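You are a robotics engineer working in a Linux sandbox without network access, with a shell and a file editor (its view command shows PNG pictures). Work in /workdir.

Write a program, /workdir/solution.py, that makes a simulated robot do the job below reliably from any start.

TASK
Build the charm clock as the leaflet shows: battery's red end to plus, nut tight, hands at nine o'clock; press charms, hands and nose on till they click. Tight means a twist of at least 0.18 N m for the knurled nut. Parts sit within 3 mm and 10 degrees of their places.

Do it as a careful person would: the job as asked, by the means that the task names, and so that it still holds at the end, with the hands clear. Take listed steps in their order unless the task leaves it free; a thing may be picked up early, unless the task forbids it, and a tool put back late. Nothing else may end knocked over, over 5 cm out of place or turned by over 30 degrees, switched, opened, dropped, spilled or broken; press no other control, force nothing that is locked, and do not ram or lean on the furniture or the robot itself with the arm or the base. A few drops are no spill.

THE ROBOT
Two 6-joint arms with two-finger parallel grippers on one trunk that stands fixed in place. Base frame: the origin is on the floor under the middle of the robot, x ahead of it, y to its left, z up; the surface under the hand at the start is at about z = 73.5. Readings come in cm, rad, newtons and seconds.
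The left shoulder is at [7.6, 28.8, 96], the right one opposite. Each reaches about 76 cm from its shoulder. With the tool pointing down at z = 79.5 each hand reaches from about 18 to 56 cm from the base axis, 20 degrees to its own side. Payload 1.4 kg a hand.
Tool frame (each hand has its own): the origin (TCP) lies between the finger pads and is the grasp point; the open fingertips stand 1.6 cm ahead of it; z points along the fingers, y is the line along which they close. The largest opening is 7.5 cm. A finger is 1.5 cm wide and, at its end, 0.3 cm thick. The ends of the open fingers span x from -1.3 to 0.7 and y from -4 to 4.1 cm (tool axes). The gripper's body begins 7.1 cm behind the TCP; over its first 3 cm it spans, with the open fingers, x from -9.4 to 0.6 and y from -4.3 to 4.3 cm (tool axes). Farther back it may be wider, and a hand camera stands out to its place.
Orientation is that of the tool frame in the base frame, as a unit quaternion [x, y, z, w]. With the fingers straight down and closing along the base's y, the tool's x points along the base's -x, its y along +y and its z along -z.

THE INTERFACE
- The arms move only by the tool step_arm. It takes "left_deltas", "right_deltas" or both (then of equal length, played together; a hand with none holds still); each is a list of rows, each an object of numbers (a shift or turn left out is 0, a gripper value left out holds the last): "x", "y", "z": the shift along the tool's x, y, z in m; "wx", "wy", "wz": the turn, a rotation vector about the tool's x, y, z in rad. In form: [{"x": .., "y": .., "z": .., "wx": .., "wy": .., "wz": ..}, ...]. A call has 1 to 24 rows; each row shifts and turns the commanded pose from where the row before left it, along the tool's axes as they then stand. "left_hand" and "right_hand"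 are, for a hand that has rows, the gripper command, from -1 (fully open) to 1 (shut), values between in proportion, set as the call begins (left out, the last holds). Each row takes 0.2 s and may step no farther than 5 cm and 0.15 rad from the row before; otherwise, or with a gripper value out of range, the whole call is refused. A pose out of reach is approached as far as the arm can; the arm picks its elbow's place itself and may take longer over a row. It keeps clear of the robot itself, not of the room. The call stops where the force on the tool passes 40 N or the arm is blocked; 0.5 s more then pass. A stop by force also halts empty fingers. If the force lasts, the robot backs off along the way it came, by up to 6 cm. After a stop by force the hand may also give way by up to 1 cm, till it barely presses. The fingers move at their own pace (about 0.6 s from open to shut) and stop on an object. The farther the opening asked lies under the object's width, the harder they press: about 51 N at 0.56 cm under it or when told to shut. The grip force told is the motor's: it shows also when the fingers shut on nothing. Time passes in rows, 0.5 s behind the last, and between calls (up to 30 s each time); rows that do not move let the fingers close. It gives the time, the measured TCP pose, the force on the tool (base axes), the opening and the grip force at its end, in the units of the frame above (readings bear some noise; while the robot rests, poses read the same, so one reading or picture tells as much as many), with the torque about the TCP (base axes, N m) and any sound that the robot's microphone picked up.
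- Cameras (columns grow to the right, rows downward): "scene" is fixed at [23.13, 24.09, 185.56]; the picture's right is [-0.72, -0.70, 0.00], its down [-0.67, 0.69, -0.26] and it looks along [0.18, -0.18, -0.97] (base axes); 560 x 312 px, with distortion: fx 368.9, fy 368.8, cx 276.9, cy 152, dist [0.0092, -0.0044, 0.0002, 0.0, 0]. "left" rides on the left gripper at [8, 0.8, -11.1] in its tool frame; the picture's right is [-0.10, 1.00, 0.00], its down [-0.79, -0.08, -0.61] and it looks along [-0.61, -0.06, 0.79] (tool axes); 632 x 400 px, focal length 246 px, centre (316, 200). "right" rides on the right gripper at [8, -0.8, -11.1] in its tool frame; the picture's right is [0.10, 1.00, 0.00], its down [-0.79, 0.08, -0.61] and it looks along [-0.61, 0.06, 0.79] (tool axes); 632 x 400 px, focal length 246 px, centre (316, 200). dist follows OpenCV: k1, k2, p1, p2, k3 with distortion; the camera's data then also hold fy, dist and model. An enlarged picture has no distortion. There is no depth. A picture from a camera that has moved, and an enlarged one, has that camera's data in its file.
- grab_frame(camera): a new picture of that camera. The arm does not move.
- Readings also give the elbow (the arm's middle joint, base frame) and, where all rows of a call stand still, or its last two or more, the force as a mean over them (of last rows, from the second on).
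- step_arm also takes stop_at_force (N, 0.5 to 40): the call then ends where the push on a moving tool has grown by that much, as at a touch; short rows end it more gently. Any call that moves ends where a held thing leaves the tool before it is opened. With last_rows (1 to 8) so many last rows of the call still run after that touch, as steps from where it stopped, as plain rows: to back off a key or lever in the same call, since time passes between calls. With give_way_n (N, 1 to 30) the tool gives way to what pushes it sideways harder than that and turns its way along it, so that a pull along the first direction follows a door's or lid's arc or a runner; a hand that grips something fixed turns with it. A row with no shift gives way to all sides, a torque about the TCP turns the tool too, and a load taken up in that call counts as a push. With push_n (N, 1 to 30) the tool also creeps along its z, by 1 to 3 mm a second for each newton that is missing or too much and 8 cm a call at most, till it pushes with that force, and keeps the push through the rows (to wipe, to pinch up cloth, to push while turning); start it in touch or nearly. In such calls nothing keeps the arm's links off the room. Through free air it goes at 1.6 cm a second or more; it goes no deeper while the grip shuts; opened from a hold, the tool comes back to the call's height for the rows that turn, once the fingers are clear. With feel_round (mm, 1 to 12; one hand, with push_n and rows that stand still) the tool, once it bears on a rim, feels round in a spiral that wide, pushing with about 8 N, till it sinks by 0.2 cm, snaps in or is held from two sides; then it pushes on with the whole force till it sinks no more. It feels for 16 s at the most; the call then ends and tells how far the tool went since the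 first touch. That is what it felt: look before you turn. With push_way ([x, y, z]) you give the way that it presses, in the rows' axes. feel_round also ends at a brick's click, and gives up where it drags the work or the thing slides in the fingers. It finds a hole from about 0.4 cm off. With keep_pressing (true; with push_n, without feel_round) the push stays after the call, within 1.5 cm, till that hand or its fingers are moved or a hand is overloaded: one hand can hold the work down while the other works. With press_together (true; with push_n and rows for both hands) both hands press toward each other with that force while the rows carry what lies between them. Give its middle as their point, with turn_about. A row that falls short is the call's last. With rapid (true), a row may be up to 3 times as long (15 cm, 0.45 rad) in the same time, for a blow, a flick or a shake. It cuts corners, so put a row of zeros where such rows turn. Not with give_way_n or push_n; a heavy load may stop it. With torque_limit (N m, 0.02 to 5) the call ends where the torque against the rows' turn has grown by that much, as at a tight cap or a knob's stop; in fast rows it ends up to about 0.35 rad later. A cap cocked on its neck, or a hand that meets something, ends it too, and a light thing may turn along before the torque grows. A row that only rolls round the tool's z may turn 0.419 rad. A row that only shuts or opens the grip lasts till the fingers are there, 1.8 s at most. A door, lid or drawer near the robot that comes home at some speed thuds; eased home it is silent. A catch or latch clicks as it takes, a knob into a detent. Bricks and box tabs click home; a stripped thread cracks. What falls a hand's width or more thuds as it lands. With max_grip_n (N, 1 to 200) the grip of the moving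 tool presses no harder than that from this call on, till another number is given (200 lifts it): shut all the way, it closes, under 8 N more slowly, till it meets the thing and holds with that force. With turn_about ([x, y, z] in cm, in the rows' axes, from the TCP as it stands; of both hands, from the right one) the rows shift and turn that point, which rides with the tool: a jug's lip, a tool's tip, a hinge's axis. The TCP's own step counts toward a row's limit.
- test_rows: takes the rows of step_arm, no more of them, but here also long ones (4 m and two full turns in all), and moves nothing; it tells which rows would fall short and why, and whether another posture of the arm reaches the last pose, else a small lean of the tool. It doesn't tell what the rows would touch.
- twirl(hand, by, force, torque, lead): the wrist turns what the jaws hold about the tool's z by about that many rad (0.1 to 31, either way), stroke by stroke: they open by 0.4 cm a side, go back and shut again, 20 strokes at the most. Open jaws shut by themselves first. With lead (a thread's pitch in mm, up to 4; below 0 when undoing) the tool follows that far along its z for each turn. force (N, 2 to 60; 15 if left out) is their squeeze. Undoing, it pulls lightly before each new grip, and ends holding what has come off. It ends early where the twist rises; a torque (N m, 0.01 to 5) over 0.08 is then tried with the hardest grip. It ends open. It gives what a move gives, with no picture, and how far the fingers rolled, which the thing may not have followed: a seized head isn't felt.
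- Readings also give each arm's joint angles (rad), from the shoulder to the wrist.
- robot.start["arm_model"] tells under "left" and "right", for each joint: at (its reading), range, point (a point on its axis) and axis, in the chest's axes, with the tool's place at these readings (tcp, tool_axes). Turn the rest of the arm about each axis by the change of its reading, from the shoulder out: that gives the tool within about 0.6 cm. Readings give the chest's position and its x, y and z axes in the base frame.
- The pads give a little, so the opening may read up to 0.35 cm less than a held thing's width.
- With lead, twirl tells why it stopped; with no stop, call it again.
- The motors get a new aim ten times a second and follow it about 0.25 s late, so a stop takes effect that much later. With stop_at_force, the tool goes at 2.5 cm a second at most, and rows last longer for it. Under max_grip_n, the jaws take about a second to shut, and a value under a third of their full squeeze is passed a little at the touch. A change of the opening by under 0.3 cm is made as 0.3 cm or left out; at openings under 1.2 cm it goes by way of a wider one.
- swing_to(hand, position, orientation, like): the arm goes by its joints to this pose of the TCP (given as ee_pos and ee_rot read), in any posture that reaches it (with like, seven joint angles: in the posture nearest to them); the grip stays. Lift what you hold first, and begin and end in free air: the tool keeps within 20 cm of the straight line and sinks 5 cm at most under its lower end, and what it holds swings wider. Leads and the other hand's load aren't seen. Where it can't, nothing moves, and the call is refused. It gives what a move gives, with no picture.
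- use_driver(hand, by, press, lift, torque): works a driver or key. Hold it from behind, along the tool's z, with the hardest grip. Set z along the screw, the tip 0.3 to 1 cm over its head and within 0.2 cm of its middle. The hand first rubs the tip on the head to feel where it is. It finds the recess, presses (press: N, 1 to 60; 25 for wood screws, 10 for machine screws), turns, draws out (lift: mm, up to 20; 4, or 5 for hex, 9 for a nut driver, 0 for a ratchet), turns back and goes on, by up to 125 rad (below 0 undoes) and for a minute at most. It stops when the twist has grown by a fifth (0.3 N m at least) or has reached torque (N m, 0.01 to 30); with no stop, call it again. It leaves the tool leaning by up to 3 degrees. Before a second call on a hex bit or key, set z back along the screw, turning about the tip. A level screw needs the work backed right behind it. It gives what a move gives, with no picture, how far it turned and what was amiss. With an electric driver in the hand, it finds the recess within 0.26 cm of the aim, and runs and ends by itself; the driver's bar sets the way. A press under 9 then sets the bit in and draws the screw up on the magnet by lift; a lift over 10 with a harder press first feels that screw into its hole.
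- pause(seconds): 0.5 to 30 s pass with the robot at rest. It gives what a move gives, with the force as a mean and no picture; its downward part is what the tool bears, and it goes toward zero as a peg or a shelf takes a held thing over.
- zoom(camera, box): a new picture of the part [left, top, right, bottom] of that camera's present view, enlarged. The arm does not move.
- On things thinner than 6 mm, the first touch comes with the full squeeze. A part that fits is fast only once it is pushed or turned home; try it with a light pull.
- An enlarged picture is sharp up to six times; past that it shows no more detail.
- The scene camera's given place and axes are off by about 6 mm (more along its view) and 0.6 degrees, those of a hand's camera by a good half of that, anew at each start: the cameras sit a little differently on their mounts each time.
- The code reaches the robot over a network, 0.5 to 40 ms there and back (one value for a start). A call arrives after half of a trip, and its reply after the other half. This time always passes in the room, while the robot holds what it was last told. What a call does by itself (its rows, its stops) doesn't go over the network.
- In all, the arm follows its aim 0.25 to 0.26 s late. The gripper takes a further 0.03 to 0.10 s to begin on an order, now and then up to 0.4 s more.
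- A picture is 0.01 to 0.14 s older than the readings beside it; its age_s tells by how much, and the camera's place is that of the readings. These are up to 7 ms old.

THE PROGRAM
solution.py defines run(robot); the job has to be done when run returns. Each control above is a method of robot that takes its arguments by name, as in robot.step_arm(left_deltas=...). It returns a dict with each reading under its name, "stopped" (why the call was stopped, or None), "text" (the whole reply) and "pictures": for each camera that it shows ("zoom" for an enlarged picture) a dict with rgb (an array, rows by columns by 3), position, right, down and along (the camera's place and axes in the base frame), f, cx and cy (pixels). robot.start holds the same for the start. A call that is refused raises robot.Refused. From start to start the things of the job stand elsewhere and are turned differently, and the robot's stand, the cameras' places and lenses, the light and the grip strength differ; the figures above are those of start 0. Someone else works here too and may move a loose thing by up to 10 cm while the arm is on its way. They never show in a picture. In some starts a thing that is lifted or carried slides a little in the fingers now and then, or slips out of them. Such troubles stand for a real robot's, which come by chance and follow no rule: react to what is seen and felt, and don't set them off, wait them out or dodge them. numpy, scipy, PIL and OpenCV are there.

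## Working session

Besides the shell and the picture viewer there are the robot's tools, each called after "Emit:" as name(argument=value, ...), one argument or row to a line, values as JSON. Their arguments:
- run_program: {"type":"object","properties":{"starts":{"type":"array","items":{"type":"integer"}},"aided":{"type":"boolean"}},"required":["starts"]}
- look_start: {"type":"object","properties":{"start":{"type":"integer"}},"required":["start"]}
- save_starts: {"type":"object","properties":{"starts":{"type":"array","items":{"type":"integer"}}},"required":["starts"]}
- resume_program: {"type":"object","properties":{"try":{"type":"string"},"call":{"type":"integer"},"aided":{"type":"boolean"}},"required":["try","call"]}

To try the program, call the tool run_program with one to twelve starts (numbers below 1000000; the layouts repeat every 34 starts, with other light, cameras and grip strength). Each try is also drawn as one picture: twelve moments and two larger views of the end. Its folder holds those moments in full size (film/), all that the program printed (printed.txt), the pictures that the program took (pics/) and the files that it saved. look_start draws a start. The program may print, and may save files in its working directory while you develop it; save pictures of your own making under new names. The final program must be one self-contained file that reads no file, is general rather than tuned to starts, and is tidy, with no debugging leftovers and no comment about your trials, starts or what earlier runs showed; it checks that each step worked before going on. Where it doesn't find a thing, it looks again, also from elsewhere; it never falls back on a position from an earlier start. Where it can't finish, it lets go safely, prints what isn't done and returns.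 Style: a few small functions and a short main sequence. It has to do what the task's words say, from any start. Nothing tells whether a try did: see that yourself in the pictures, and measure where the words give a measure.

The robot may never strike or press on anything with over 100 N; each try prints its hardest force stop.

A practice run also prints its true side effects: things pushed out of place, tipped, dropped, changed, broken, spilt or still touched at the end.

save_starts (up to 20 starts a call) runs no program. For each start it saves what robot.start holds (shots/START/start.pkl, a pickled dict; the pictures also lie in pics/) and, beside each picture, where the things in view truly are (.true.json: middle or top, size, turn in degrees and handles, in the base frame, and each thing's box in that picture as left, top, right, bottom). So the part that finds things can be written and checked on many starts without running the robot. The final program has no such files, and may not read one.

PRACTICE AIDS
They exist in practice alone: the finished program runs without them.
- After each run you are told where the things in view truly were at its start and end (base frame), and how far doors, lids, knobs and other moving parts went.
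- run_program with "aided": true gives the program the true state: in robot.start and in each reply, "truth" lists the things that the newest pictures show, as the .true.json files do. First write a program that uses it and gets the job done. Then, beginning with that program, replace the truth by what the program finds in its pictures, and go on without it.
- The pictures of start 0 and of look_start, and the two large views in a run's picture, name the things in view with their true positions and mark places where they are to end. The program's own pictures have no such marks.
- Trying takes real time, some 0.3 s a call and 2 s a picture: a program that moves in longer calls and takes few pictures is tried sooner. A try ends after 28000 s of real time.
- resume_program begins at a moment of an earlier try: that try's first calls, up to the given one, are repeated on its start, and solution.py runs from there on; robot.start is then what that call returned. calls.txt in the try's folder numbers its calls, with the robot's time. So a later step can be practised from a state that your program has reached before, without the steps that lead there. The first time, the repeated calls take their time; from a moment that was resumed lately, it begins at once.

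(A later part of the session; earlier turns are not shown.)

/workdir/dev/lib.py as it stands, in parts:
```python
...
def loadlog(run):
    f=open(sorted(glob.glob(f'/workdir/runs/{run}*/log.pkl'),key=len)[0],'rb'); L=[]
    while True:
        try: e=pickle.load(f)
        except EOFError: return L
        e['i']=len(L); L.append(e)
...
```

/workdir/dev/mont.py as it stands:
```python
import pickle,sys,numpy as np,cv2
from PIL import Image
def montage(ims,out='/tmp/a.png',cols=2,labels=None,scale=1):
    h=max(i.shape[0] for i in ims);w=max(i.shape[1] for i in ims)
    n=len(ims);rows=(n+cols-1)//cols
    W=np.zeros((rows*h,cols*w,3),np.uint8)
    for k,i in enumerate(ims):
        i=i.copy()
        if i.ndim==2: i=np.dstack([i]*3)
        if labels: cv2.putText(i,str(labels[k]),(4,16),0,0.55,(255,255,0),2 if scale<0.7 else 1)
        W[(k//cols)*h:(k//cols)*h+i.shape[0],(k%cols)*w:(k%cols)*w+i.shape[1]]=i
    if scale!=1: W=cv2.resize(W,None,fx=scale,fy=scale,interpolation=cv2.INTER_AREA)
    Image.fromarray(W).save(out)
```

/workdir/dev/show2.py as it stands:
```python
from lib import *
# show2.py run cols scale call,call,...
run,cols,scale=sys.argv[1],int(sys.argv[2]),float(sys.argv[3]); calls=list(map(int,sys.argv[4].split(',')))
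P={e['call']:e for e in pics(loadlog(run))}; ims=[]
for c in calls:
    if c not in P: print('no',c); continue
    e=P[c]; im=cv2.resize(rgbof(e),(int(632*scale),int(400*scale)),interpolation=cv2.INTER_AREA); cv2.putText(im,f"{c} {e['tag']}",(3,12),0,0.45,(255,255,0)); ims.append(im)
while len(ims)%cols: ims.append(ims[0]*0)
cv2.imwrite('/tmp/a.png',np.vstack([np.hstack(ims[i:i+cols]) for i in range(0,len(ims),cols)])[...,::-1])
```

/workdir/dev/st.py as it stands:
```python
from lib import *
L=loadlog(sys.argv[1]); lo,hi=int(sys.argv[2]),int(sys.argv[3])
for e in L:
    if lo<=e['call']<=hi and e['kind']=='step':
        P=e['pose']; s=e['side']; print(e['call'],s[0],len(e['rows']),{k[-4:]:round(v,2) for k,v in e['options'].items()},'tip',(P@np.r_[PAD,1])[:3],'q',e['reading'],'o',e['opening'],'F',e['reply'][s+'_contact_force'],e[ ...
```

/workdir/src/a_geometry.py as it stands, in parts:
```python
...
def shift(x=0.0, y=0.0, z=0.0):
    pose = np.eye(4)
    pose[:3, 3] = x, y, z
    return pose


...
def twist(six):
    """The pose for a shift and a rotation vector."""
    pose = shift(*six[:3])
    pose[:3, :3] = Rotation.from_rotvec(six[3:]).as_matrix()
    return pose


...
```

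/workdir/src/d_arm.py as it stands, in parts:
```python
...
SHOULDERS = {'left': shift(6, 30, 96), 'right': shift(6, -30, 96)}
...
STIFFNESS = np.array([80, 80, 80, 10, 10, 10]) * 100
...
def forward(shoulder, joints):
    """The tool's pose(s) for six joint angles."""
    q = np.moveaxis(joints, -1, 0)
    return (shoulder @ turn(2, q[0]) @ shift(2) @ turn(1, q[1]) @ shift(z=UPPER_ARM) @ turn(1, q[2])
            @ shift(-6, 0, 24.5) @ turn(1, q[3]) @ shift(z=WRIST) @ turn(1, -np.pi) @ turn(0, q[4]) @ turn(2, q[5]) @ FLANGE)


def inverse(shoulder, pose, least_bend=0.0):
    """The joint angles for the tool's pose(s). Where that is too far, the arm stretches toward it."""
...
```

```bash
cd /workdir/runs; sed -n '/STEP 6/,$p' 029_start5/text.txt | cut -c1-200 | head -24; cd ../dev;  python st.py 029_start5 1262 1276; echo; grep -n -B12 -A6 "passed its limit" ../runs/029_start5/text.txt | cut -c1-150 | head -22;  python st.py 029_start5 466 475; grep -n -B8 -A3 "passed its limit" ../runs/029_start7/text.txt | cut -c1-150 | head -14;  python st.py 029_start7 432 443
```

```text
[1234] STEP 6 red bear
[1234] route red bear [ 38.73 -12.58] 1.35 left final pitch 30.0 width 3.17
[1238] hover red bear 0.97 0.44 [-0.01  0.29  0.19] -0.41 z 0.07
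[1241]    round 0.81 by reading [-0.03  0.11 -0.27] seen [ 0.    0.23 -0.18]
[1244]    round 0.85 by reading [ 0.04 -0.38  0.25] seen [ 0.07 -0.34  0.24]
[1247]    round 0.87 by reading [0.19 0.01 0.57] seen [ 0.17 -0.03  0.51]
[1250]    round 0.86 by reading [ 0.04 -0.11  0.3 ] seen [ 0.08 -0.1   0.38]
[1253]    round 0.83 by reading [-0.13  0.22 -0.29] seen [-0.15  0.21 -0.24]
[1256]    round 0.84 by reading [ 0.04 -0.11 -0.11] seen [ 0.03 -0.11 -0.15]
[1258] gripped 3.1 3.17 [ 0.04 -0.08 -0.25] 55.1
[1259] held red bear [0.88] [0.02 0.03 0.08 0.18 0.01 0.13] 3.1
[1259]    grasp error [-0.02 -0.02 -0.23]
[1262] clock 0.87 [-0.13  0.01 -0.06 -0.04  0.19 -0.07] z -0.02
[1263] held red bear [0.87] [-0.   -0.08  0.04 -0.28 -0.09  0.35] 3.1
[1264]    near [ 0.8  2.  14.   0.6 -0.7  0.2] F [0.1, 0.3, 1.2] 
[1265] clock 0.85 [-0.01 -0.02  0.    0.02  0.02  0.1 ] z -0.02
[1266]    down [-2.2 -1.5  4.3 -0.2  0.3 -0.1] F [-2.0, 1.6, 0.5] 
[1267]    down [ 0.9  1.   2.5  0.4  0.1 -0.3] F [-1.6, 0.6, 2.0] 
[1268]    down [ 1.   1.   1.7  0.4  0.  -0.1] F [-0.3, 0.0, 6.8] 
[1269]    touch [ 0.3  0.6  0.6  0.3 -0.  -0.1] F [-4.0, 1.2, 7.0] 
[1270] clock 0.84 [-0.   -0.01 -0.16 -0.24 -0.02  0.03] z -0.18
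[1270]    MISS red bear left aim [0. 0.] miss [ 0.51 -0.42  2.5 ] tool [ 0.54 -0.37  2.5 ]
[1272]    press 8 [-3.1, 1.6, 12.5] False
[1273]    press 16 [-2.3, 1.3, 19.0] False
1264 l 5 {} tip [59.06  3.63 79.34] q [-0.49  1.11  0.88  0.65  0.19  0.41] o 3.1 F [0.1, 0.3, 1.2] 
1266 l 6 {} tip [58.75  3.95 78.37] q [-0.49  1.12  0.89  0.64  0.2   0.4 ] o 3.1 F [-2.0, 1.6, 0.5] 
1267 l 6 {} tip [58.97  3.62 78.19] q [-0.5   1.12  0.89  0.62  0.2   0.4 ] o 3.1 F [-1.6, 0.6, 2.0] 
1268 l 6 {} tip [58.97  3.62 78.11] q [-0.5   1.12  0.89  0.62  0.2   0.4 ] o 3.1 F [-0.3, 0.0, 6.8] 
1269 l 5 {} tip [58.93  3.69 77.99] q [-0.5   1.12  0.89  0.62  0.2   0.4 ] o 3.1 F [-4.0, 1.2, 7.0] 
1272 l 7 {} tip [58.85  3.67 77.87] q [-0.5   1.12  0.9   0.61  0.2   0.4 ] o 3.1 F [-3.1, 1.6, 12.5] 
1273 l 10 {} tip [58.65  3.75 77.56] q [-0.5   1.13  0.89  0.63  0.19  0.4 ] o 3.1 F [-2.3, 1.3, 19.0] 
1274 l 7 {} tip [58.98  3.64 78.12] q [-0.5   1.12  0.9   0.61  0.2   0.4 ] o 3.1 F [-1.4, 0.6, 5.4] 
1275 l 3 {} tip [58.98  3.64 78.2 ] q [-0.5   1.12  0.91  0.61  0.2   0.4 ] o 3.1 F [-1.5, 1.0, 3.3] 
1276 l 6 {} tip [58.3   4.01 78.27] q [-0.49  1.13  0.85  0.69  0.19  0.4 ] o 3.1 F [-3.0, 1.2, 0.9] 

272-[461] clock 0.72 [ 0.08 -0.1  -0.06  0.29  0.15 -1.91] z -0.09
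273-[462] held green bear [0.79] [ 0.   -0.02  0.02 -0.02 -0.06 -0.1 ] 3.1
274-[463]    near [-0.4  2.4 11.2  0.4 -0.5  0.6] F [-0.1, -0.4, 0.1] 
275-[464] clock 0.72 [-0.06  0.06  0.02  0.06  0.    0.18] z -0.07
276-[465]    down [-2.3  0.1  3.1 -0.1  0.4 -0.1] F [1.5, 0.5, 2.4] 
277-[466]    down [-1.6 -0.   2.6 -0.   0.5 -0.2] F [2.6, -0.2, 5.4] 
278-[467]    down [-1.6 -0.3  2.3  0.2  0.4 -0.2] F [1.2, 0.8, 6.0] 
279-[468]    touch [-1.5 -0.4  1.8  0.2  0.4 -0.2] F [1.1, -0.3, 11.3] 
280-[469] clock 0.74 [ 0.06 -0.04 -0.09 -0.2  -0.12  0.04] z -0.18
281-[469]    MISS green bear left aim [0. 0.] miss [-0.03  2.04  2.79] tool [-0.14  2.03  2.79]
282-[471]    press 8 [1.9, -0.3, 15.3] False
283-[472]    press 16 [-0.3, -0.3, 20.2] False
284:[473]    >> stopped in row 2 (left hand): the force on the tool passed its limit at 40 N (the readings are from after the stop); the commanded pos
285-[473]    press 22 [-1.0, 0.0, -0.3] False
286-[476] clock 0.72 [-0.12  0.07  0.19  0.3   0.14  0.08] z 0.01
287-[477] held green bear [0.76] [-0.01  0.    0.02 -0.26  0.55 -0.03] 3.1
288-[478]    near [ 2.   1.2  7.6 -0.1 -0.3 -0.1] F [0.0, 0.8, 0.3] 
289-[479] clock 0.71 [-0.    0.02 -0.01 -0.05 -0.08  0.05] z 0.0
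290-[480]    down [ 1.4  0.6  2.6  0.1 -0.3  0. ] F [1.3, -0.5, 2.4] 
466 l 6 {} tip [50.39 13.4  78.14] q [-0.35  1.02  1.04  0.99  0.04  0.33] o 3.1 F [2.6, -0.2, 5.4] 
467 l 6 {} tip [50.35 13.4  78.1 ] q [-0.35  1.01  1.05  0.97  0.04  0.33] o 3.1 F [1.2, 0.8, 6.0] 
468 l 4 {} tip [50.34 13.39 78.05] q [-0.35  1.01  1.05  0.97  0.04  0.33] o 3.1 F [1.1, -0.3, 11.3] 
471 l 5 {} tip [50.32 13.39 77.96] q [-0.35  1.01  1.06  0.97  0.04  0.33] o 3.1 F [1.9, -0.3, 15.3] 
472 l 6 {} tip [50.27 13.4  77.78] q [-0.35  1.01  1.06  0.97  0.04  0.33] o 3.1 F [-0.3, -0.3, 20.2] 
473 l 5 {} tip [50.4  13.28 78.03] q [-0.35  1.01  1.06  0.96  0.03  0.33] o 3.1 F [-1.0, 0.0, -0.3] 
474 l 3 {} tip [50.41 13.28 78.04] q [-0.35  1.01  1.06  0.96  0.03  0.33] o 3.1 F [-1.5, 0.3, 1.0] 
475 l 6 {} tip [50.18 13.28 79.11] q [-0.35  1.01  1.02  1.02  0.03  0.33] o 3.1 F [-1.0, 0.6, -1.9] 
238-[433]    down [-2.  -0.   2.8 -0.2  0.4 -0.2] F [0.6, 0.2, 4.7] 
239-[434]    down [-1.3 -0.4  2.4 -0.1  0.3 -0. ] F [2.5, 0.3, 10.5] 
240-[435]    down [-1.2 -0.7  2.1  0.   0.3 -0. ] F [1.3, 0.0, 12.6] 
241-[436]    touch [-1.1 -0.8  1.7  0.   0.3 -0. ] F [2.2, 0.5, 12.6] 
242-[437] clock 0.82 [ 0.05 -0.03 -0.17  0.01 -0.17 -0.08] z -0.25
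243-[437]    MISS blue bear left aim [0. 0.] miss [-0.49  1.42  3.34] tool [-0.54  1.4   3.34]
244-[439]    press 8 [2.5, 0.8, 12.8] False
245-[440]    press 16 [1.4, -1.5, 11.5] False
246:[441]    >> stopped in row 1 (left hand): the force on the tool passed its limit at 40 N (the readings are from after the stop); the commanded pos
247-[441]    press 22 [1.7, -0.3, 2.9] False
248-[444] clock 0.87 [-0.16 -0.23  0.45 -0.38  0.55 -0.51] z 0.2
249-[445] held blue bear [0.69] [-0.    0.03  0.02 -0.48  0.35 -0.88] 3.13
433 l 6 {} tip [37.51 15.52 78.08] q [-0.4   0.6   1.82  0.67 -0.02  0.3 ] o 3.13 F [0.6, 0.2, 4.7] 
434 l 6 {} tip [37.46 15.46 78.04] q [-0.4   0.59  1.82  0.67 -0.02  0.31] o 3.13 F [2.5, 0.3, 10.5] 
435 l 6 {} tip [37.43 15.45 78.01] q [-0.4   0.59  1.83  0.67 -0.02  0.31] o 3.13 F [1.3, 0.0, 12.6] 
436 l 3 {} tip [37.42 15.44 77.97] q [-0.4   0.59  1.83  0.66 -0.02  0.31] o 3.13 F [2.2, 0.5, 12.6] 
439 l 4 {} tip [37.39 15.43 77.85] q [-0.4   0.6   1.83  0.66 -0.01  0.31] o 3.13 F [2.5, 0.8, 12.8] 
440 l 5 {} tip [37.32 15.44 77.5 ] q [-0.4   0.6   1.84  0.65 -0.01  0.31] o 3.13 F [1.4, -1.5, 11.5] 
441 l 4 {} tip [37.45 15.3  77.78] q [-0.4   0.59  1.83  0.65 -0.02  0.31] o 3.13 F [1.7, -0.3, 2.9] 
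442 l 3 {} tip [37.48 15.29 77.79] q [-0.4   0.6   1.83  0.65 -0.02  0.31] o 3.13 F [1.3, 0.2, 2.5] 
443 l 6 {} tip [37.3  15.41 78.21] q [-0.4   0.59  1.82  0.68 -0.02  0.31] o 3.13 F [0.2, 0.0, -4.6] snap
```

```bash
cd /workdir/dev; cat > cmd.py <<'E'
from lib import *
def rp(r,s):
    P=shift(*r[s+'_ee_pos']); P[:3,:3]=Rotation.from_quat(r[s+'_ee_rot']).as_matrix(); return P
def series(run):
    out={'left':[],'right':[]}; C={}
    for e in loadlog(run):
        if e['kind']!='step': continue
        s=e['side']; r=e['reply']; M=rp(r,s)
        if s not in C or r['stopped'] or 'now the measured' in r['text']: C[s]=M; path=[M]; fresh=True
        else:
            path=[C[s]]; fresh=False
            for row in e['rows']: path.append(path[-1]@twist(np.array([row.get(k,0) for k in('x','y','z','wx','wy','wz')])*[100,100,100,1,1,1]))
            C[s]=path[-1]
        out[s].append(dict(call=e['call'],aims=inverse(SHOULDERS[s],np.array(path)),q=inverse(SHOULDERS[s],M),j=np.array(r[s+'_joint angles']),fresh=fresh,F=r[s+'_contact_force'],text=r['text'],e=e))
    return out
if __name__=='__main__':
    S=series(sys.argv[1])[sys.argv[2]]; lo,hi=int(sys.argv[3]),int(sys.argv[4])
    for a,b in zip(S,S[1:]):
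        if lo<=b['call']<=hi: print(b['call'],len(b['aims'])-1,'daim',((b['aims'][-1]-b['aims'][0])*1000).round().astype(int),'dq',((b['q']-a['q'])*1000).round().astype(int),'err',((b['aims'][-1]-b['q'])*1000).round().astype(int))
E
python cmd.py 029_start5 left 1 60;  python cmd.py 029_start5 left 1236 1262; python - <<'E'
from lib import *
L=loadlog('029_start5')
print([e for e in L if e['kind']=='step'][20]['reply']['text'])
E
```

```text
4 8 daim [-313  361 -305 -219    3 -197] dq [-306  372 -335 -189   -1 -191] err [ -7 -11  30 -31   3  -6]
5 3 daim [0 0 0 0 0 0] dq [ 0  1 -2  1  0  0] err [ -7 -12  32 -32   4  -6]
7 17 daim [   55  -340   615  -401  -165 -1505] dq [   48  -328   626  -414  -150 -1505] err [  0 -23  21 -19 -11  -6]
8 3 daim [0 0 0 0 0 0] dq [0 0 0 0 0 0] err [  0 -23  21 -18 -11  -6]
10 7 daim [ 101  382 -666  496 -156  205] dq [ 100  352 -648  481 -159  187] err [ 0  7  2 -4 -8 12]
11 3 daim [0 0 0 0 0 0] dq [ 0  1 -1  1  0  0] err [ 0  7  4 -4 -8 12]
13 24 daim [-279   -8   13   -9  574 2565] dq [-270   13    3   -5  559 2562] err [ -9 -15  14  -8   8  16]
14 3 daim [-14  -2   3  -2  26 107] dq [-13  -3   5   1  22 109] err [-11 -14  12 -11  12  13]
15 3 daim [0 0 0 0 0 0] dq [ 0  0 -1  1  0  0] err [-10 -15  13 -12  12  13]
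17 7 daim [ 111 -367  646 -474 -158  184] dq [ 100 -361  649 -478 -140  187] err [  0 -20  11  -8  -6  10]
18 3 daim [0 0 0 0 0 0] dq [0 0 0 0 0 0] err [  0 -20  11  -8  -6  10]
20 24 daim [ -239   432  -694   490   243 -2381] dq [ -227   410  -694   493   225 -2371] err [-12   2  11 -11  13   0]
21 3 daim [ -12   22  -31   23   12 -101] dq [ -14    7   -1    3   16 -102] err [-10  16 -20   8   9   1]
22 3 daim [0 0 0 0 0 0] dq [ 0  1 -1  1  0  0] err [-10  16 -19   8   9   0]
24 24 daim [ 549   -7   38  -25 -755 1859] dq [ 538   26   -5   -3 -732 1848] err [  1 -16  24 -15 -13  12]
25 3 daim [ 25   0   3  -2 -34  80] dq [ 27   5 -17  15 -35  78] err [ -1 -22  44 -31 -12  13]
26 3 daim [0 0 0 0 0 0] dq [0 0 0 0 0 0] err [ -1 -22  44 -31 -12  13]
28 24 daim [ -541  -271   457  -321   723 -2172] dq [ -533  -273   490  -343   699 -2151] err [ -9 -20  12 -10  12  -7]
29 3 daim [-25 -11  19 -13  32 -92] dq [-26  -9  17 -14  36 -99] err [ -8 -22  13  -9   9  -1]
30 3 daim [0 0 0 0 0 0] dq [0 0 0 0 0 0] err [ -8 -22  13  -9   9  -1]
32 22 daim [ 594 -215  -97  458 -369 1488] dq [ 585 -205 -100  455 -351 1472] err [  1 -33  15  -6 -10  16]
37 7 daim [ -73 -294  459   65  -62   55] dq [ -67 -297  439   68  -57   62] err [ -5 -30  35  -9 -15   9]
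41 12 daim [  91  422 -552 -385  128  -84] dq [  85  396 -534 -367  104  -75] err [  0  -3  17 -26   9   0]
45 17 daim [1184 -541  653  198  -61 -184] dq [1174 -532  646  177  -40 -173] err [ 10 -12  24  -5 -12 -12]
1236 24 daim [-2007   933 -1032  -107   488  1196] dq [-2014   912 -1006   -94   480  1207] err [  3  23 -50  16   4  -5]
1237 4 daim [  -2   34  233 -261    0    1] dq [  -4   37  202 -256   -1    1] err [  6  19 -19  11   6  -4]
1239 7 daim [  -9   23   91 -112  -13  -17] dq [  -4   32   82 -104   -2  -12] err [  1  10 -10   3  -6  -9]
1240 7 daim [  0  15  14 -31  -4  12] dq [  0  13  16 -35  -1   1] err [  1  11 -12   7  -9   2]
1242 4 daim [ -3 -33 -38  50  -2   6] dq [-1 -4 -9 30 -6  3] err [ -1 -18 -41  27  -5   5]
1243 7 daim [ -2  40  -8 -31  19   3] dq [ -4  15 -31  -7   8   9] err [  2   7 -18   2   6   0]
1245 4 daim [ 16 -46  21  16   0 -16] dq [  9 -12   7   6  -1 -10] err [  9 -28  -4  12   6  -6]
1246 7 daim [  0  -4  32 -38   0  12] dq [  2 -10  23 -19   2   7] err [  7 -22   4  -6   5  -1]
1248 4 daim [-15 -17  13  17  -5  -5] dq [ -7 -14  18   1   0   2] err [  0 -25  -1  10   0  -8]
1249 7 daim [  0  41   7 -37  -3  -9] dq [ -1   5   9 -30  -2 -13] err [ 0 10 -3  4  0 -4]
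1251 4 daim [  1 -27  -8  35  -4   8] dq [ 1 -3 -1 27 -1  0] err [  0 -14 -10  11  -3   3]
1252 7 daim [  0  40  22 -43   0   6] dq [ -1   6  22 -40   3   8] err [  1  20 -10   8  -7   1]
1254 4 daim [  2   4 -43  65   0   7] dq [  1  10 -27  44  -1   8] err [  3  14 -26  28  -7  -1]
1255 7 daim [  1  16 -10 -30  -1 -16] dq [  2  12 -24 -11  -2 -10] err [  2  17 -12   9  -6  -7]
1257 3 daim [0 0 0 0 0 0] dq [-1  3 -1 -2  3 -3] err [  3  14 -11  11  -8  -4]
1258 3 daim [0 0 0 0 0 0] dq [0 0 0 0 0 0] err [  3  15 -11  10  -8  -4]
1260 6 daim [  1 -75 -69 122   0  -1] dq [  0 -28 -75 127  -2   0] err [  4 -33  -5   5  -6  -5]
1261 17 daim [ 508   28  -51 -270 -294 -811] dq [ 509  -16  -48 -267 -292 -811] err [ 3 12 -8  3 -7 -5]
time: 53.5
left_ee_pos: [46.42, 4.3, 88.22]
left_ee_rot: [0.826, 0.533, 0.181, 0.029]
left_contact_force: [1.9, -1.1, -0.2]
left_mean force: [1.15, -1.1, 0.02]
left_wrist_torque: [0.01, 0.05, 0.02]
left_width: 7.49
left_grip_force: 0.0
left_joint angles: [0.766, 0.773, 0.0, 1.239, 0.984, 1.911, -1.253]
left_elbow: [20.7, 15.81, 114.9]
right_ee_pos: [19.77, -51.83, 97.89]
right_ee_rot: [0.481, 0.877, 0.0, -0.004]
right_contact_force: [0.9, -0.8, -1.0]
right_mean force: [0.34, -0.33, 0.22]
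right_wrist_torque: [-0.01, 0.01, 0.01]
right_width: 7.49
right_grip_force: 0.1
right_joint angles: [-1.005, 0.12, 0.0, 1.703, 1.325, 1.574, -0.003]
right_elbow: [8.81, -34.4, 122.21]
left joints allow a turn about the tool's z of: [0.698, -3.491]
chest position: [0.0, 0.01, 95.99]
chest axes: [[1.0, 0.0, 0.0], [0.0, 1.0, 0.0], [0.0, 0.0, 1.0]]
```

```bash
cd /workdir/dev; cat > cmd2.py <<'E'
from cmd import *
E
mv cmd.py cmdp.py; cat > cmd2.py <<'E'
from cmdp import *
def jac(s,q):
    P=forward(SHOULDERS[s],q); Q=forward(SHOULDERS[s],q+1e-5*np.eye(6))
    return np.c_[(Q[:,:3,3]-P[:3,3])/100,Rotation.from_matrix(Q[:,:3,:3]@P[:3,:3].T).as_rotvec()]/1e-5
if __name__=='__main__':
    s=sys.argv[2]; S=series(sys.argv[1])[s]; lo,hi=int(sys.argv[3]),int(sys.argv[4])
    for a,b in zip(S,S[1:]):
        if lo<=b['call']<=hi:
            r=b['e']['reply']; F=r.get(s+'_mean force') or r[s+'_contact_force']; W=np.r_[F,r[s+'_wrist_torque']]
            tau=-jac(s,b['q'])@W
            d=forward(SHOULDERS[s],b['aims'][-1])-forward(SHOULDERS[s],b['q'])
            print(b['call'],'err',((b['aims'][-1]-b['q'])*1000).round().astype(int),'tau/K',(tau/STIFFNESS*1e5).round().astype(int),'cart',(d[:3,3]*10).round(1),'q2',b['q'][2].round(2),s+'_mean force' in r)
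E
python cmd2.py 029_start5 left 1 46;  python cmd2.py 029_start5 left 1236 1262
```

```text
4 err [ -7 -11  30 -31   3  -6] tau/K [  1  -5 -11 -78   3   4] cart [-0.  -2.8 -2.5] q2 0.82 True
5 err [ -7 -12  32 -32   4  -6] tau/K [ -1  -5  -9 -68   1   1] cart [-0.1 -2.8 -2.6] q2 0.82 True
7 err [  0 -23  21 -19 -11  -6] tau/K [ 0  3  9 57  1  9] cart [-0.6 -1.8  5.2] q2 1.44 True
8 err [  0 -23  21 -18 -11  -6] tau/K [ 0  3  7 42  2  2] cart [-0.6 -1.9  5.2] q2 1.44 True
10 err [ 0  7  2 -4 -8 12] tau/K [  0  -6 -10 -71  -3 -10] cart [-1.2 -1.  -4. ] q2 0.8 True
11 err [ 0  7  4 -4 -8 12] tau/K [  1  -5  -9 -70   3 -13] cart [-1.3 -1.  -4. ] q2 0.79 True
13 err [ -9 -15  14  -8   8  16] tau/K [  1  -3  -3 -18  11   2] cart [-1.6 -3.   3.3] q2 0.8 False
14 err [-11 -14  12 -11  12  13] tau/K [ -1  -2  -4 -29  -1   6] cart [-0.6 -3.7  3.7] q2 0.8 True
15 err [-10 -15  13 -12  12  13] tau/K [ -2  -4  -4 -21   0   5] cart [-0.6 -3.6  3.6] q2 0.8 True
17 err [  0 -20  11  -8  -6  10] tau/K [ 0  0  5 33 -3 -3] cart [ 0.  -1.2  6.7] q2 1.45 True
18 err [  0 -20  11  -8  -6  10] tau/K [-1  1  5 34 -2 -9] cart [ 0.  -1.2  6.6] q2 1.45 True
20 err [-12   2  11 -11  13   0] tau/K [ -4 -10 -13 -79  14 -18] cart [-1.9 -3.7 -2.4] q2 0.76 False
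21 err [-10  16 -20   8   9   1] tau/K [ -8  -6 -11 -78  -5 -16] cart [-1.  -3.9 -1.8] q2 0.76 True
22 err [-10  16 -19   8   9   0] tau/K [ -6  -4  -8 -57  -1 -10] cart [-1.  -3.8 -1.8] q2 0.75 True
24 err [  1 -16  24 -15 -13  12] tau/K [ 0  3  2  9  6 -1] cart [-0.5 -1.5  3. ] q2 0.75 False
25 err [ -1 -22  44 -31 -12  13] tau/K [  0   0  -1 -14  -6   4] cart [-0.9 -2.1  0.6] q2 0.73 True
26 err [ -1 -22  44 -31 -12  13] tau/K [ 0 -1 -1 -1 -4 -2] cart [-0.9 -2.1  0.6] q2 0.73 True
28 err [ -9 -20  12 -10  12  -7] tau/K [ 1  4 10 60  0  9] cart [-0.3 -2.6  7.1] q2 1.22 False
29 err [ -8 -22  13  -9   9  -1] tau/K [ 2  1  5 30  4  6] cart [-1.1 -2.4  7.5] q2 1.24 True
30 err [ -8 -22  13  -9   9  -1] tau/K [ 2  2  6 43  4  9] cart [-1.1 -2.4  7.5] q2 1.24 True
32 err [  1 -33  15  -6 -10  16] tau/K [  1  -3  -4 -11  -4   5] cart [-2.5 -1.6  8.1] q2 1.14 True
37 err [ -5 -30  35  -9 -15   9] tau/K [ -2   0   4  25 -10  -1] cart [-7.5 -2.2  0.7] q2 1.58 True
41 err [  0  -3  17 -26   9   0] tau/K [  0  -6 -11 -73  -1   4] cart [ 2.9  1.2 -2.7] q2 1.04 True
45 err [ 10 -12  24  -5 -12 -12] tau/K [ 0  1  5 25  0 -2] cart [-3.5 -3.6 -2.2] q2 1.69 True
1236 err [  3  23 -50  16   4  -5] tau/K [   0   -8  -15 -117    3   24] cart [ 4.4 -2.6  2.2] q2 0.69 False
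1237 err [  6  19 -19  11   6  -4] tau/K [ 1 -1 -1 -6  4  1] cart [ 2.9  2.7 -4.4] q2 0.89 True
1239 err [  1  10 -10   3  -6  -9] tau/K [ 1  2  3 15  2 -1] cart [-0.3 -0.4 -2.5] q2 0.97 False
1240 err [  1  11 -12   7  -9   2] tau/K [ -3   2   1   2 -12   2] cart [-0.8 -0.4 -3.1] q2 0.99 True
1242 err [ -1 -18 -41  27  -5   5] tau/K [  2 -11  -7 -17   9   5] cart [ 4.  -9.2 19.5] q2 0.98 False
1243 err [  2   7 -18   2   6   0] tau/K [ -2  -5 -10 -71  -8  16] cart [ 3.4 -2.   1.6] q2 0.95 True
1245 err [  9 -28  -4  12   6  -6] tau/K [ -5  -3  -2   0 -10   1] cart [ 6.5  0.9 15.2] q2 0.95 False
1246 err [  7 -22   4  -6   5  -1] tau/K [ 3  1  4 26 11  0] cart [ 6.1 -0.6 10.4] q2 0.98 True
1248 err [  0 -25  -1  10   0  -8] tau/K [ 2 -2  4 46  9 -7] cart [ 1.1 -1.9 12.7] q2 0.99 False
1249 err [ 0 10 -3  4  0 -4] tau/K [-1  4  2  3 -8  2] cart [-1.1  1.7 -4.5] q2 1.0 True
1251 err [  0 -14 -10  11  -3   3] tau/K [ -4  -1  -2  -8 -10   4] cart [ 1.3 -3.1  9.5] q2 1.0 False
1252 err [  1  20 -10   8  -7   1] tau/K [ -5   9  -3 -63 -22  15] cart [-1.9  2.1 -8.1] q2 1.02 True
1254 err [  3  14 -26  28  -7  -1] tau/K [  1  -3  -3 -14   2   4] cart [-0.4  1.3 -0.8] q2 1.0 False
1255 err [  2  17 -12   9  -6  -7] tau/K [ 0  5  4 11 -2 -3] cart [-1.1  2.  -6.1] q2 0.97 True
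1257 err [  3  14 -11  11  -8  -4] tau/K [ -1   7   1 -20  -9   6] cart [-1.   2.  -5.1] q2 0.97 True
1258 err [  3  15 -11  10  -8  -4] tau/K [ -4   7  -1 -38 -14   6] cart [-0.8  2.1 -5.1] q2 0.97 True
1260 err [  4 -33  -5   5  -6  -5] tau/K [-3 -3  0 16 -3 -5] cart [ 3.9 -3.7 17.8] q2 0.9 True
1261 err [ 3 12 -8  3 -7 -5] tau/K [ 1  2  1  2  1 -2] cart [ 0.   0.7 -4.3] q2 0.85 True
```

```bash
cd /workdir/runs; python - <<'E'
import re,glob,numpy as np
np.set_printoptions(precision=2,suppress=True)
A={}
for f in sorted(glob.glob('029_start*/text.txt')):
    k=0; first=[]
    for l in open(f):
        if ' hover ' in l: k=0
        m=re.search(r'round ([\d.]+) by reading \[(.*?)\] seen \[(.*?)\]',l)
        if m:
            v=np.array(m[2].split(),float); w=np.array(m[3].split(),float); A.setdefault(min(k,3),[]).append(np.r_[v,w-v]); 
            if k==0: first.append(v)
            k+=1
    if first: print(f[:12],len(first),np.median(first,0),np.std(first,0))
for k,v in A.items():
    v=np.array(v); print(k,len(v),'med',np.median(v,0),'mad',1.48*np.median(abs(v-np.median(v,0)),0),'sd',v.std(0))
E
```

```text
029_start0/t 6 [-0.14  0.07 -0.1 ] [0.56 0.15 0.22]
029_start1/t 13 [-0.09  0.04 -0.04] [0.14 0.12 0.2 ]
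029_start10/ 9 [-0.01  0.04 -0.08] [0.21 0.1  0.17]
029_start12/ 4 [-0.15 -0.01 -0.06] [0.04 0.16 0.31]
029_start4/t 31 [-0.08  0.03 -0.04] [0.14 0.15 0.11]
029_start5/t 17 [-0.12  0.04 -0.1 ] [0.15 0.17 0.13]
029_start6/t 30 [-0.08  0.04 -0.04] [0.17 0.16 0.15]
029_start7/t 26 [-0.03  0.06 -0.09] [0.19 0.22 0.21]
029_start8/t 30 [ 0.04  0.05 -0.04] [0.23 0.13 0.19]
029_start9/t 5 [0.07 0.12 0.01] [0.23 0.18 0.4 ]
0 171 med [-0.06  0.04 -0.05  0.01 -0.01  0.04] mad [0.16 0.12 0.12 0.04 0.06 0.04] sd [0.21 0.17 0.2  0.05 0.07 0.06]
1 71 med [ 0.11 -0.04  0.26  0.    0.01  0.  ] mad [0.25 0.19 0.34 0.03 0.03 0.04] sd [0.28 0.23 0.28 0.05 0.04 0.05]
2 52 med [ 0.02  0.    0.15  0.01 -0.    0.  ] mad [0.22 0.15 0.32 0.03 0.04 0.03] sd [0.45 0.17 0.29 0.04 0.05 0.04]
3 86 med [-0.02  0.02 -0.11  0.    0.    0.  ] mad [0.25 0.25 0.3  0.04 0.04 0.04] sd [0.56 0.31 0.33 0.06 0.05 0.05]
```

```bash
cd /workdir/runs; sed -n '/STEP 0/,/Traceback/p' 029_start9/text.txt | grep -v -E "down|near|  press|clock 0|touch" | cut -c1-140 | head -120
```

```text
[103] STEP 0 battery
[103] route battery [65.53 17.13] 1.95 left [ 30. -12.] pitch 42.0 width 1.38
[107] hover battery 0.47 0.08 [ 0.17  0.87 -0.16] -0.38 z -0.06
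[113] route battery [65.68 17.05] 1.95 left [ 30. -12.] pitch 42.0 width 1.38
[116] hover battery 0.49 0.09 [ 0.07  0.97 -0.16] -0.19 z -0.07
[122] route battery [65.62 16.98] 1.95 left [ 30. -12.] pitch 42.0 width 1.38
[125] hover battery 0.44 0.08 [ 0.1   1.12 -0.16] -0.12 z -0.07
[131] route battery [65.65 17.1 ] 1.95 left [ 30. -12.] pitch 42.0 width 1.38
[134] hover battery 0.5 0.09 [ 0.15  0.92 -0.18] -0.29 z -0.08
[140] route battery [65.66 17.1 ] 1.95 left [ 30. -12.] pitch 42.0 width 1.38
[143] hover battery 0.5 0.09 [ 0.1   1.   -0.18] 0.13 z -0.08
[149] route battery [65.63 16.95] 1.95 left [ 30. -12.] pitch 42.0 width 1.38
[152] hover battery 0.47 0.08 [ 0.13  1.08 -0.16] -0.42 z -0.05
[158] route battery [65.61 17.01] 1.95 left [ 30. -12.] pitch 42.0 width 1.38
[161] hover battery 0.41 0.08 [ 0.06  0.97 -0.12] -0.13 z -0.02
[167] route battery [65.69 16.97] 1.95 left [ 30. -12.] pitch 42.0 width 1.38
[170] hover battery 0.53 0.09 [ 0.13  1.09 -0.22] -0.33 z -0.12
[176] route battery [65.64 16.95] 1.95 left [ 30. -12.] pitch 42.0 width 1.38
[179] hover battery 0.68 0.09 [ 0.42  1.23 -0.34] -0.55 z -0.24
[182]    round 0.45 by reading [0.07 0.12 0.01] seen [0.11 0.24 0.11]
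[184] gripped 1.27 1.38 [ 0.01  0.31 -0.16] 57.3
[185] held battery [0.58] [-0.06 -0.01  0.23 -0.01 -0.35 -0.72] 1.27
[185]    grasp error [-0.13  0.   -0.12]
[189] held battery [0.79] [-0.   -0.    0.02  0.01  0.82  0.29] 1.27
[190] put [-0.19  0.02 -0.12] [-0.3, 1.9, 2.5]
[192] route battery [ 29.81 -11.98] 0.02 left final pitch 6.0 width 1.38
[195] hover battery 0.82 0.34 [-0.15  0.52 -0.16] 0.14 z -0.16
[198]    round 0.71 by reading [-0.09 -0.06  0.09] seen [-0.08  0.11  0.14]
[200] gripped 1.29 1.38 [-0.01  0.19 -0.12] 57.7
[201] held battery [0.7] [-0.06 -0.    0.22  0.01 -0.34 -0.23] 1.29
[201]    grasp error [ 0.08  0.01 -0.08]
[206] held battery [0.64] [-0.02  0.01  0.02  0.01  0.28 -0.08] 1.29
[213]    MISS battery left aim [0. 0.] miss [-2.74  2.17  6.4 ] tool [-2.19 -2.72  6.4 ]
[221] truth [([45.1, 5.1, 75.5], [74.6, 76.4], -89.0, 7)] [45.39  4.69 74.51] -90.51
[221] SNAP battery
[221] STEP 1 dial
[221] route dial [40.72 32.3 ] 0.42 left final pitch 18.0 width 4.56
[223] hover dial 0.23 0.23 [0.51 0.21 0.11] -47.92 z 0.01
[226] large dial [0.94, 0.48]
[227] route dial [41.12 32.38] 0.42 left final pitch 18.0 width 4.56
[229] hover dial 0.29 0.2 [-0.04  0.61  0.22] -2.99 z 0.16
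[232] large dial [0.93, 0.45]
[233] route dial [41.09 32.37] 0.42 left final pitch 18.0 width 4.56
[235] hover dial 0.22 0.22 [0.15 0.19 0.08] -48.5 z 0.02
[238] large dial [0.93, 0.47]
[239] route dial [41.1  32.34] 0.42 left final pitch 18.0 width 4.56
[241] hover dial 0.22 0.23 [0.13 0.24 0.12] -48.93 z 0.08
[244] large dial [0.94, 0.46]
[245] route dial [41.12 32.33] 0.42 left final pitch 18.0 width 4.56
[247] hover dial 0.42 0.21 [0.04 0.33 0.06] -2.69 z -0.01
[250] large dial [0.94, 0.48]
[251] route dial [41.08 32.34] 0.42 left final pitch 18.0 width 4.56
[254] hover dial 0.27 0.23 [0.21 0.17 0.09] -55.84 z 0.01
[257] large dial [0.94, 0.48]
[258] route dial [41.1  32.33] 0.42 left final pitch 18.0 width 4.56
[260] hover dial 0.16 0.2 [-1.08  0.77 -0.08] -6.84 z -0.13
[263] large dial [0.93, 0.47]
[264] route dial [41.11 32.34] 0.42 left final pitch 18.0 width 4.56
[266] hover dial 0.23 0.22 [0.13 0.2  0.11] -48.2 z 0.05
[269] large dial [0.92, 0.47]
[270] route dial [41.12 32.37] 0.42 left final pitch 18.0 width 4.56
[272] hover dial 0.22 0.22 [0.12 0.22 0.11] -50.05 z 0.05
[275] large dial [0.94, 0.48]
[276] route dial [41.07 32.34] 0.42 left final pitch 18.0 width 4.56
[279] hover dial 0.38 0.19 [ 0.11 -0.05 -0.22] 97.35 z -0.28
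[282] large dial [0.93, 0.42]
[283] TROUBLE the dial could not be taken up
[285] route dial [41.09 32.37] 0.42 left final pitch 18.0 width 4.56
[287] hover dial 0.23 0.2 [0.15 0.19 0.16] -52.43 z 0.07
[290] large dial [0.94, 0.52]
[291] route dial [41.1  32.35] 0.42 left final pitch 18.0 width 4.56
[293] hover dial 0.22 0.22 [0.14 0.23 0.09] -48.95 z 0.05
[296] large dial [0.94, 0.48]
[297] route dial [41.11 32.33] 0.42 left final pitch 18.0 width 4.56
[299] hover dial 0.35 0.17 [ 0.07 -0.03 -0.18] 120.53 z -0.26
[302] large dial [0.94, 0.48]
[303] route dial [41.11 32.33] 0.42 left final pitch 18.0 width 4.56
[305] hover dial 0.39 0.2 [0.04 0.38 0.05] -1.65 z -0.0
[308] large dial [0.94, 0.47]
[309] route dial [41.1  32.37] 0.42 left final pitch 18.0 width 4.56
[312] hover dial 0.48 0.2 [ 0.11 -0.06 -0.18] 89.93 z -0.24
[315] large dial [0.93, 0.48]
[316] route dial [41.1  32.33] 0.42 left final pitch 18.0 width 4.56
[318] hover dial 0.22 0.22 [0.14 0.25 0.12] -49.15 z 0.03
[321] large dial [0.93, 0.46]
[322] route dial [41.11 32.32] 0.42 left final pitch 18.0 width 4.56
[324] hover dial 0.34 0.16 [ 0.1  -0.01 -0.23] 120.78 z -0.29
[327] large dial [0.94, 0.47]
[328] route dial [41.1  32.35] 0.42 left final pitch 18.0 width 4.56
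[330] hover dial 0.95 0.2 [ 0.17 -0.08 -0.2 ] 0.06 z -0.27
[333]    round 0.93 by reading [-0.06 -0.09 -0.04] seen [-0.11 -0.08  0.12]
[335] gripped 4.5 4.56 [-0.15 -0.02 -0.04] 55.0
[336] held dial [0.93] [0.03 0.06 0.13 0.11 0.   0.25] 4.5
[336]    grasp error [-0.08 -0.12 -0.01]
[339] held dial [0.9] [ 0.   -0.    0.    0.02 -0.01 -0.  ] 4.5
[346]    MISS dial left aim [0. 0.] miss [ 0.45  0.22 -1.59] tool [ 0.28  0.42 -1.59]
[352] truth [([50.7, 5.0, 77.4], [76.6, 78.3], -90.0, 0)] [50.97  4.84 76.48] -90.38
[352] SNAP dial
[352] STEP 2 nut
[352] route nut [36.33 15.84] 0.42 left final pitch 18.0 width 2.5
[354] hover nut 0.89 0.52 [ 0.25 -0.38 -0.19] 0.79 z -0.19
[357]    round 0.86 by reading [ 0.12  0.17 -0.04] seen [0.04 0.21 0.13]
[359] gripped 2.48 2.5 [0.04 0.21 0.01] 53.6
[360] held nut [0.9] [ 0.01  0.02  0.07  0.21  0.13 -0.29] 2.48
[360]    grasp error [0.11 0.11 0.06]
[364] held nut [0.6] [ 0.01  0.01 -0.02  0.19 -0.    0.84] 2.48
[374]    MISS nut left aim [0. 0.] miss [ 0.49 -0.25  4.92] tool [0.52 0.17 4.92]
[380] truth [([50.8, 5.0, 79.2], [78.8, 79.7], -60.0, 0)] [50.97  4.74 78.21] -90.33
[380] Traceback (most recent call last):
```

```bash
cd /workdir/dev; python show2.py 029_start9 3 0.6 107,134,179,195,223,229,247,312,330
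```

```text
(no output)
```

View /tmp/a.png

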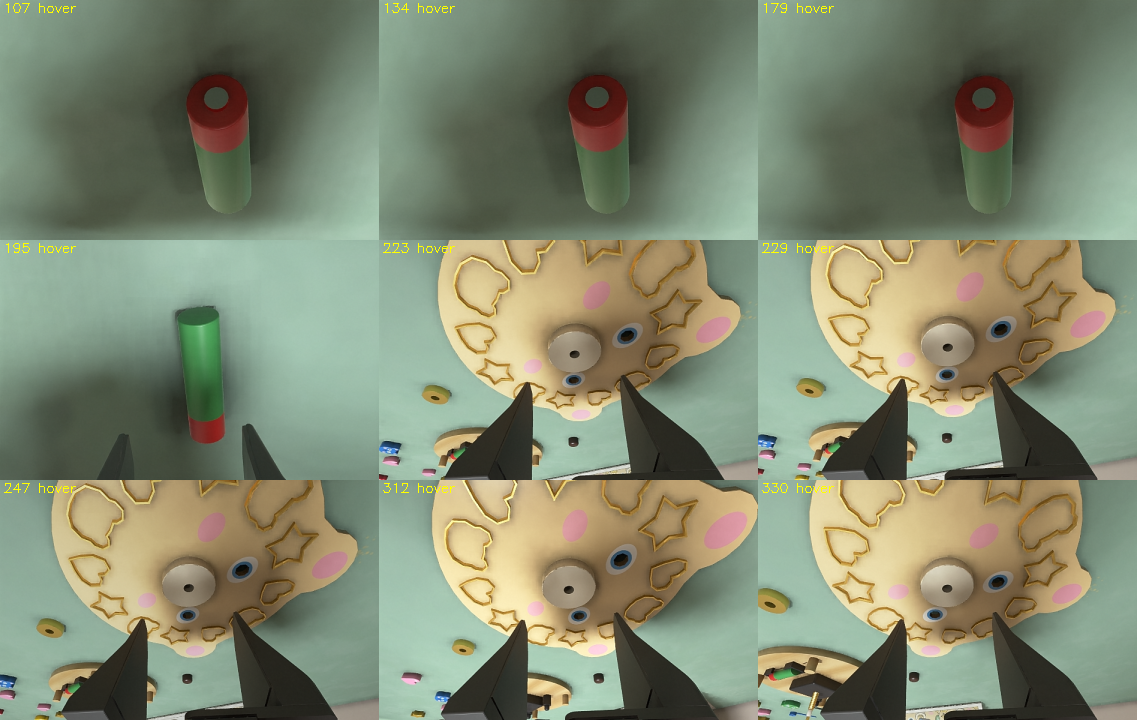

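```bash
cd /workdir/runs; for r in 028_start* 029_start*; do echo -n "$r "; sed -n '/STEP 0/,/STEP 1/p' $r/text.txt | grep -E "MISS|truth|press" | cut -d' ' -f2- | sed 's/tool.*//; s/  */ /g' | tr '\n' ';' | cut -c1-330; echo; done; cat 029_start13/text.txt | cut -c1-150 | tail -42 | head -36
```

```text
028_start0  press 8 [-0.1 -1.5 -1.7 -0.2 0. 0. ] F [-0.1, -1.0, 8.0] snap;truth [([40.1, -0.1, 75.5], [74.6, 76.3], -90.0, 8)] [40.05 -0.39 74.63] -89.92;

028_start1 
028_start17  press 8 [ 0. -1.3 -2.3 -0.2 -0. -0.2] F [2.2, -1.5, 12.3] snap;truth [([45.1, 5.0, 75.4], [74.7, 76.1], -90.0, 3)] [45.42 5. 74.62] -89.02;

028_start3  press 8 [-0.2 -1.4 -0.8 -0.3 -0.1 0.1] F [-0.5, -0.2, 9.1] snap;truth [([40.1, 10.0, 75.4], [74.6, 76.3], -90.0, 7)] [40.01 9.75 74.66] -90.29;

029_start0  MISS battery left aim [0. 0.] miss [-0.09 0.75 4.02] ; press 8 [0.6, -0.3, 11.4] True;truth [([40.1, 0.1, 75.4], [74.4, 76.4], -91.0, 33)] [39.96 -0.27 74.6 ] -90.57;

029_start1  MISS battery left aim [0. 0.] miss [-0.1 0.15 4.61] ; press 8 [-0.3, -1.3, 7.8] True;truth [([45.0, 9.9, 75.4], [74.6, 76.3], -90.0, 8)] [45.01 9.75 74.63] -89.96;

029_start10  MISS battery left aim [0. 0.] miss [-0.12 0.47 3.66] ; press 8 [-0.6, -0.5, 8.5] True;truth [([40.1, 9.9, 75.4], [74.5, 76.4], -90.0, 65)] [40.18 9.74 74.61] -89.71;

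029_start11 
029_start12  MISS battery left aim [0. 0.] miss [-1.93 -1.15 7.22] ; press 8 [-1.1, -3.1, 15.4] True;truth [([40.1, 10.2, 75.4], [74.4, 76.5], -90.0, 50)] [40.09 10.2 74.64] -90.3;

029_start13 
029_start4  MISS battery left aim [0. 0.] miss [-0.38 0.68 4.1 ] ; press 8 [-0.3, 0.2, 7.5] True;truth [([40.2, 5.0, 75.4], [74.6, 76.2], -90.0, 7)] [40.34 4.9 74.66] -89.69;

029_start5  MISS battery right aim [0. 0.] miss [ 1.59 -1.59 5.84] ; press 8 [2.2, 1.3, 10.9] False; press 16 [0.3, -1.8, 16.4] True;truth [([45.1, 4.9, 75.5], [74.6, 76.5], -91.0, 14)] [45.13 4.83 74.62] -89.67;

029_start6  MISS battery left aim [0. 0.] miss [0.02 0.25 4.33] ; press 8 [0.5, -0.3, 8.9] True;truth [([40.0, 4.9, 75.4], [74.6, 76.2], -90.0, 10)] [40.08 4.67 74.67] -89.56;

029_start7  MISS battery left aim [0. 0.] miss [-0.21 0.51 4. ] ; press 8 [-1.1, -0.6, 7.1] True;truth [([40.1, 15.0, 75.4], [74.6, 76.2], -90.0, 7)] [40.26 14.93 74.65] -89.23;

029_start8  MISS battery left aim [0. 0.] miss [-2.73 -2.87 7.92] ; press 8 [-1.9, 1.1, 11.7] False; press 16 [-1.5, -0.3, 15.3] True;truth [([40.1, -0.1, 75.5], [74.7, 76.4], -91.0, 4)] [40.46 -0.29 74.6 ] -88.74;

029_start9  MISS battery left aim [0. 0.] miss [-2.74 2.17 6.4 ] ; press 8 [-0.3, -0.5, 7.3] False; press 16 [-1.8, 0.2, 19.5] True;truth [([45.1, 5.1, 75.5], [74.6, 76.4], -89.0, 7)] [45.39 4.69 74.51] -90.51;

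[3] large base [0.82]
[6] large base [0.89]
[6] seen 0.89 1.0
[6] cal 1 0.1 [50.84 19.9 ] [ 0.   -0.08 -0.04  0.92 -0.41  0.06] [-0.    0.    0.09  0.04  0.15 -0.05 -0.04  0.68 -1.11  0.54  0.08  0.01 -0.07]
[9] large base [0.34]
[9] seen None 0.99
[13] large base [0.53]
[13] seen None 0.95
[17] large base [0.82]
[17] seen 0.82 0.96
[17] cal 2 0.19 [50.85 20.07] [ 0.   -0.28  0.17  1.2   0.17  2.41] [-0.36  0.11  0.14  0.04 -0.02 -0.02 -0.16  0.69 -1.14  0.57  0.86 -0.57 -0.11]
[20] seen 0.89 0.98
[20] cal 3 0.24 [50.87 20.02] [ 0.   -0.13  0.28  0.92  0.17  1.84] [-0.17  0.06  0.13  0.03  0.27 -0.08 -0.06  0.72 -1.14  0.55  0.98 -0.75 -0.07]
[23] seen 0.82 0.99
[23] cal 4 0.33 [50.87 20.03] [ 0.   -0.09  0.23  0.92  0.19  1.77] [-0.18  0.09  0.13  0.03  0.34 -0.14  0.04  0.76 -1.13  0.54  0.95 -0.82 -0.07]
[26] seen 0.8 0.99
[26] cal 5 0.36 [50.84 20.01] [ 0.   -0.1   0.28  0.64  0.1   2.  ] [-0.36  0.43  0.11  0.03  0.58  0.27  0.44  0.73 -1.14  0.52  0.96 -0.89  0.02]
[30] seen 0.91 0.94
[30] cal 6 0.35 [50.83 19.97] [ 0.   -0.31  0.34  0.54  0.07  1.65] [-0.45  0.49  0.11  0.03  0.71  0.23  1.07  0.73 -1.14  0.51  1.   -1.03  0.01]
[34] seen 0.83 1.0
[34] cal 7 0.42 [50.85 19.99] [ 0.   -0.29  0.36  0.46  0.27  1.88] [-0.58  0.28  0.11  0.02  0.82 -0.11  1.3   0.71 -1.13  0.52  0.88 -1.02 -0.02]
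[38] seen 0.88 0.96
[38] cal 8 0.41 [50.86 19.99] [ 0.   -0.32  0.39  0.41  0.18  1.92] [-0.67  0.16  0.1   0.03  0.85  0.12  1.36  0.69 -1.13  0.51  0.87 -1.   -0.02]
[40] large dial [0.38]
[45] large dial [0.0, 0.5, 0.0]
[50] large dial [0.51]
[54] Traceback (most recent call last):
  File "solution.py", line 1517, in run
    main(bench, extra)
    ~~~~^^^^^^^^^^^^^^
  File "solution.py", line 1522, in main
    bench.set_up(); snap(bench,'setup',todo=0)
    ~~~~~~~~~~~~^^
  File "solution.py", line 909, in set_up
    calibrate(arm, self.base, side == 1)
    ~~~~~~~~~^^^^^^^^^^^^^^^^^^^^^^^^^^^
```

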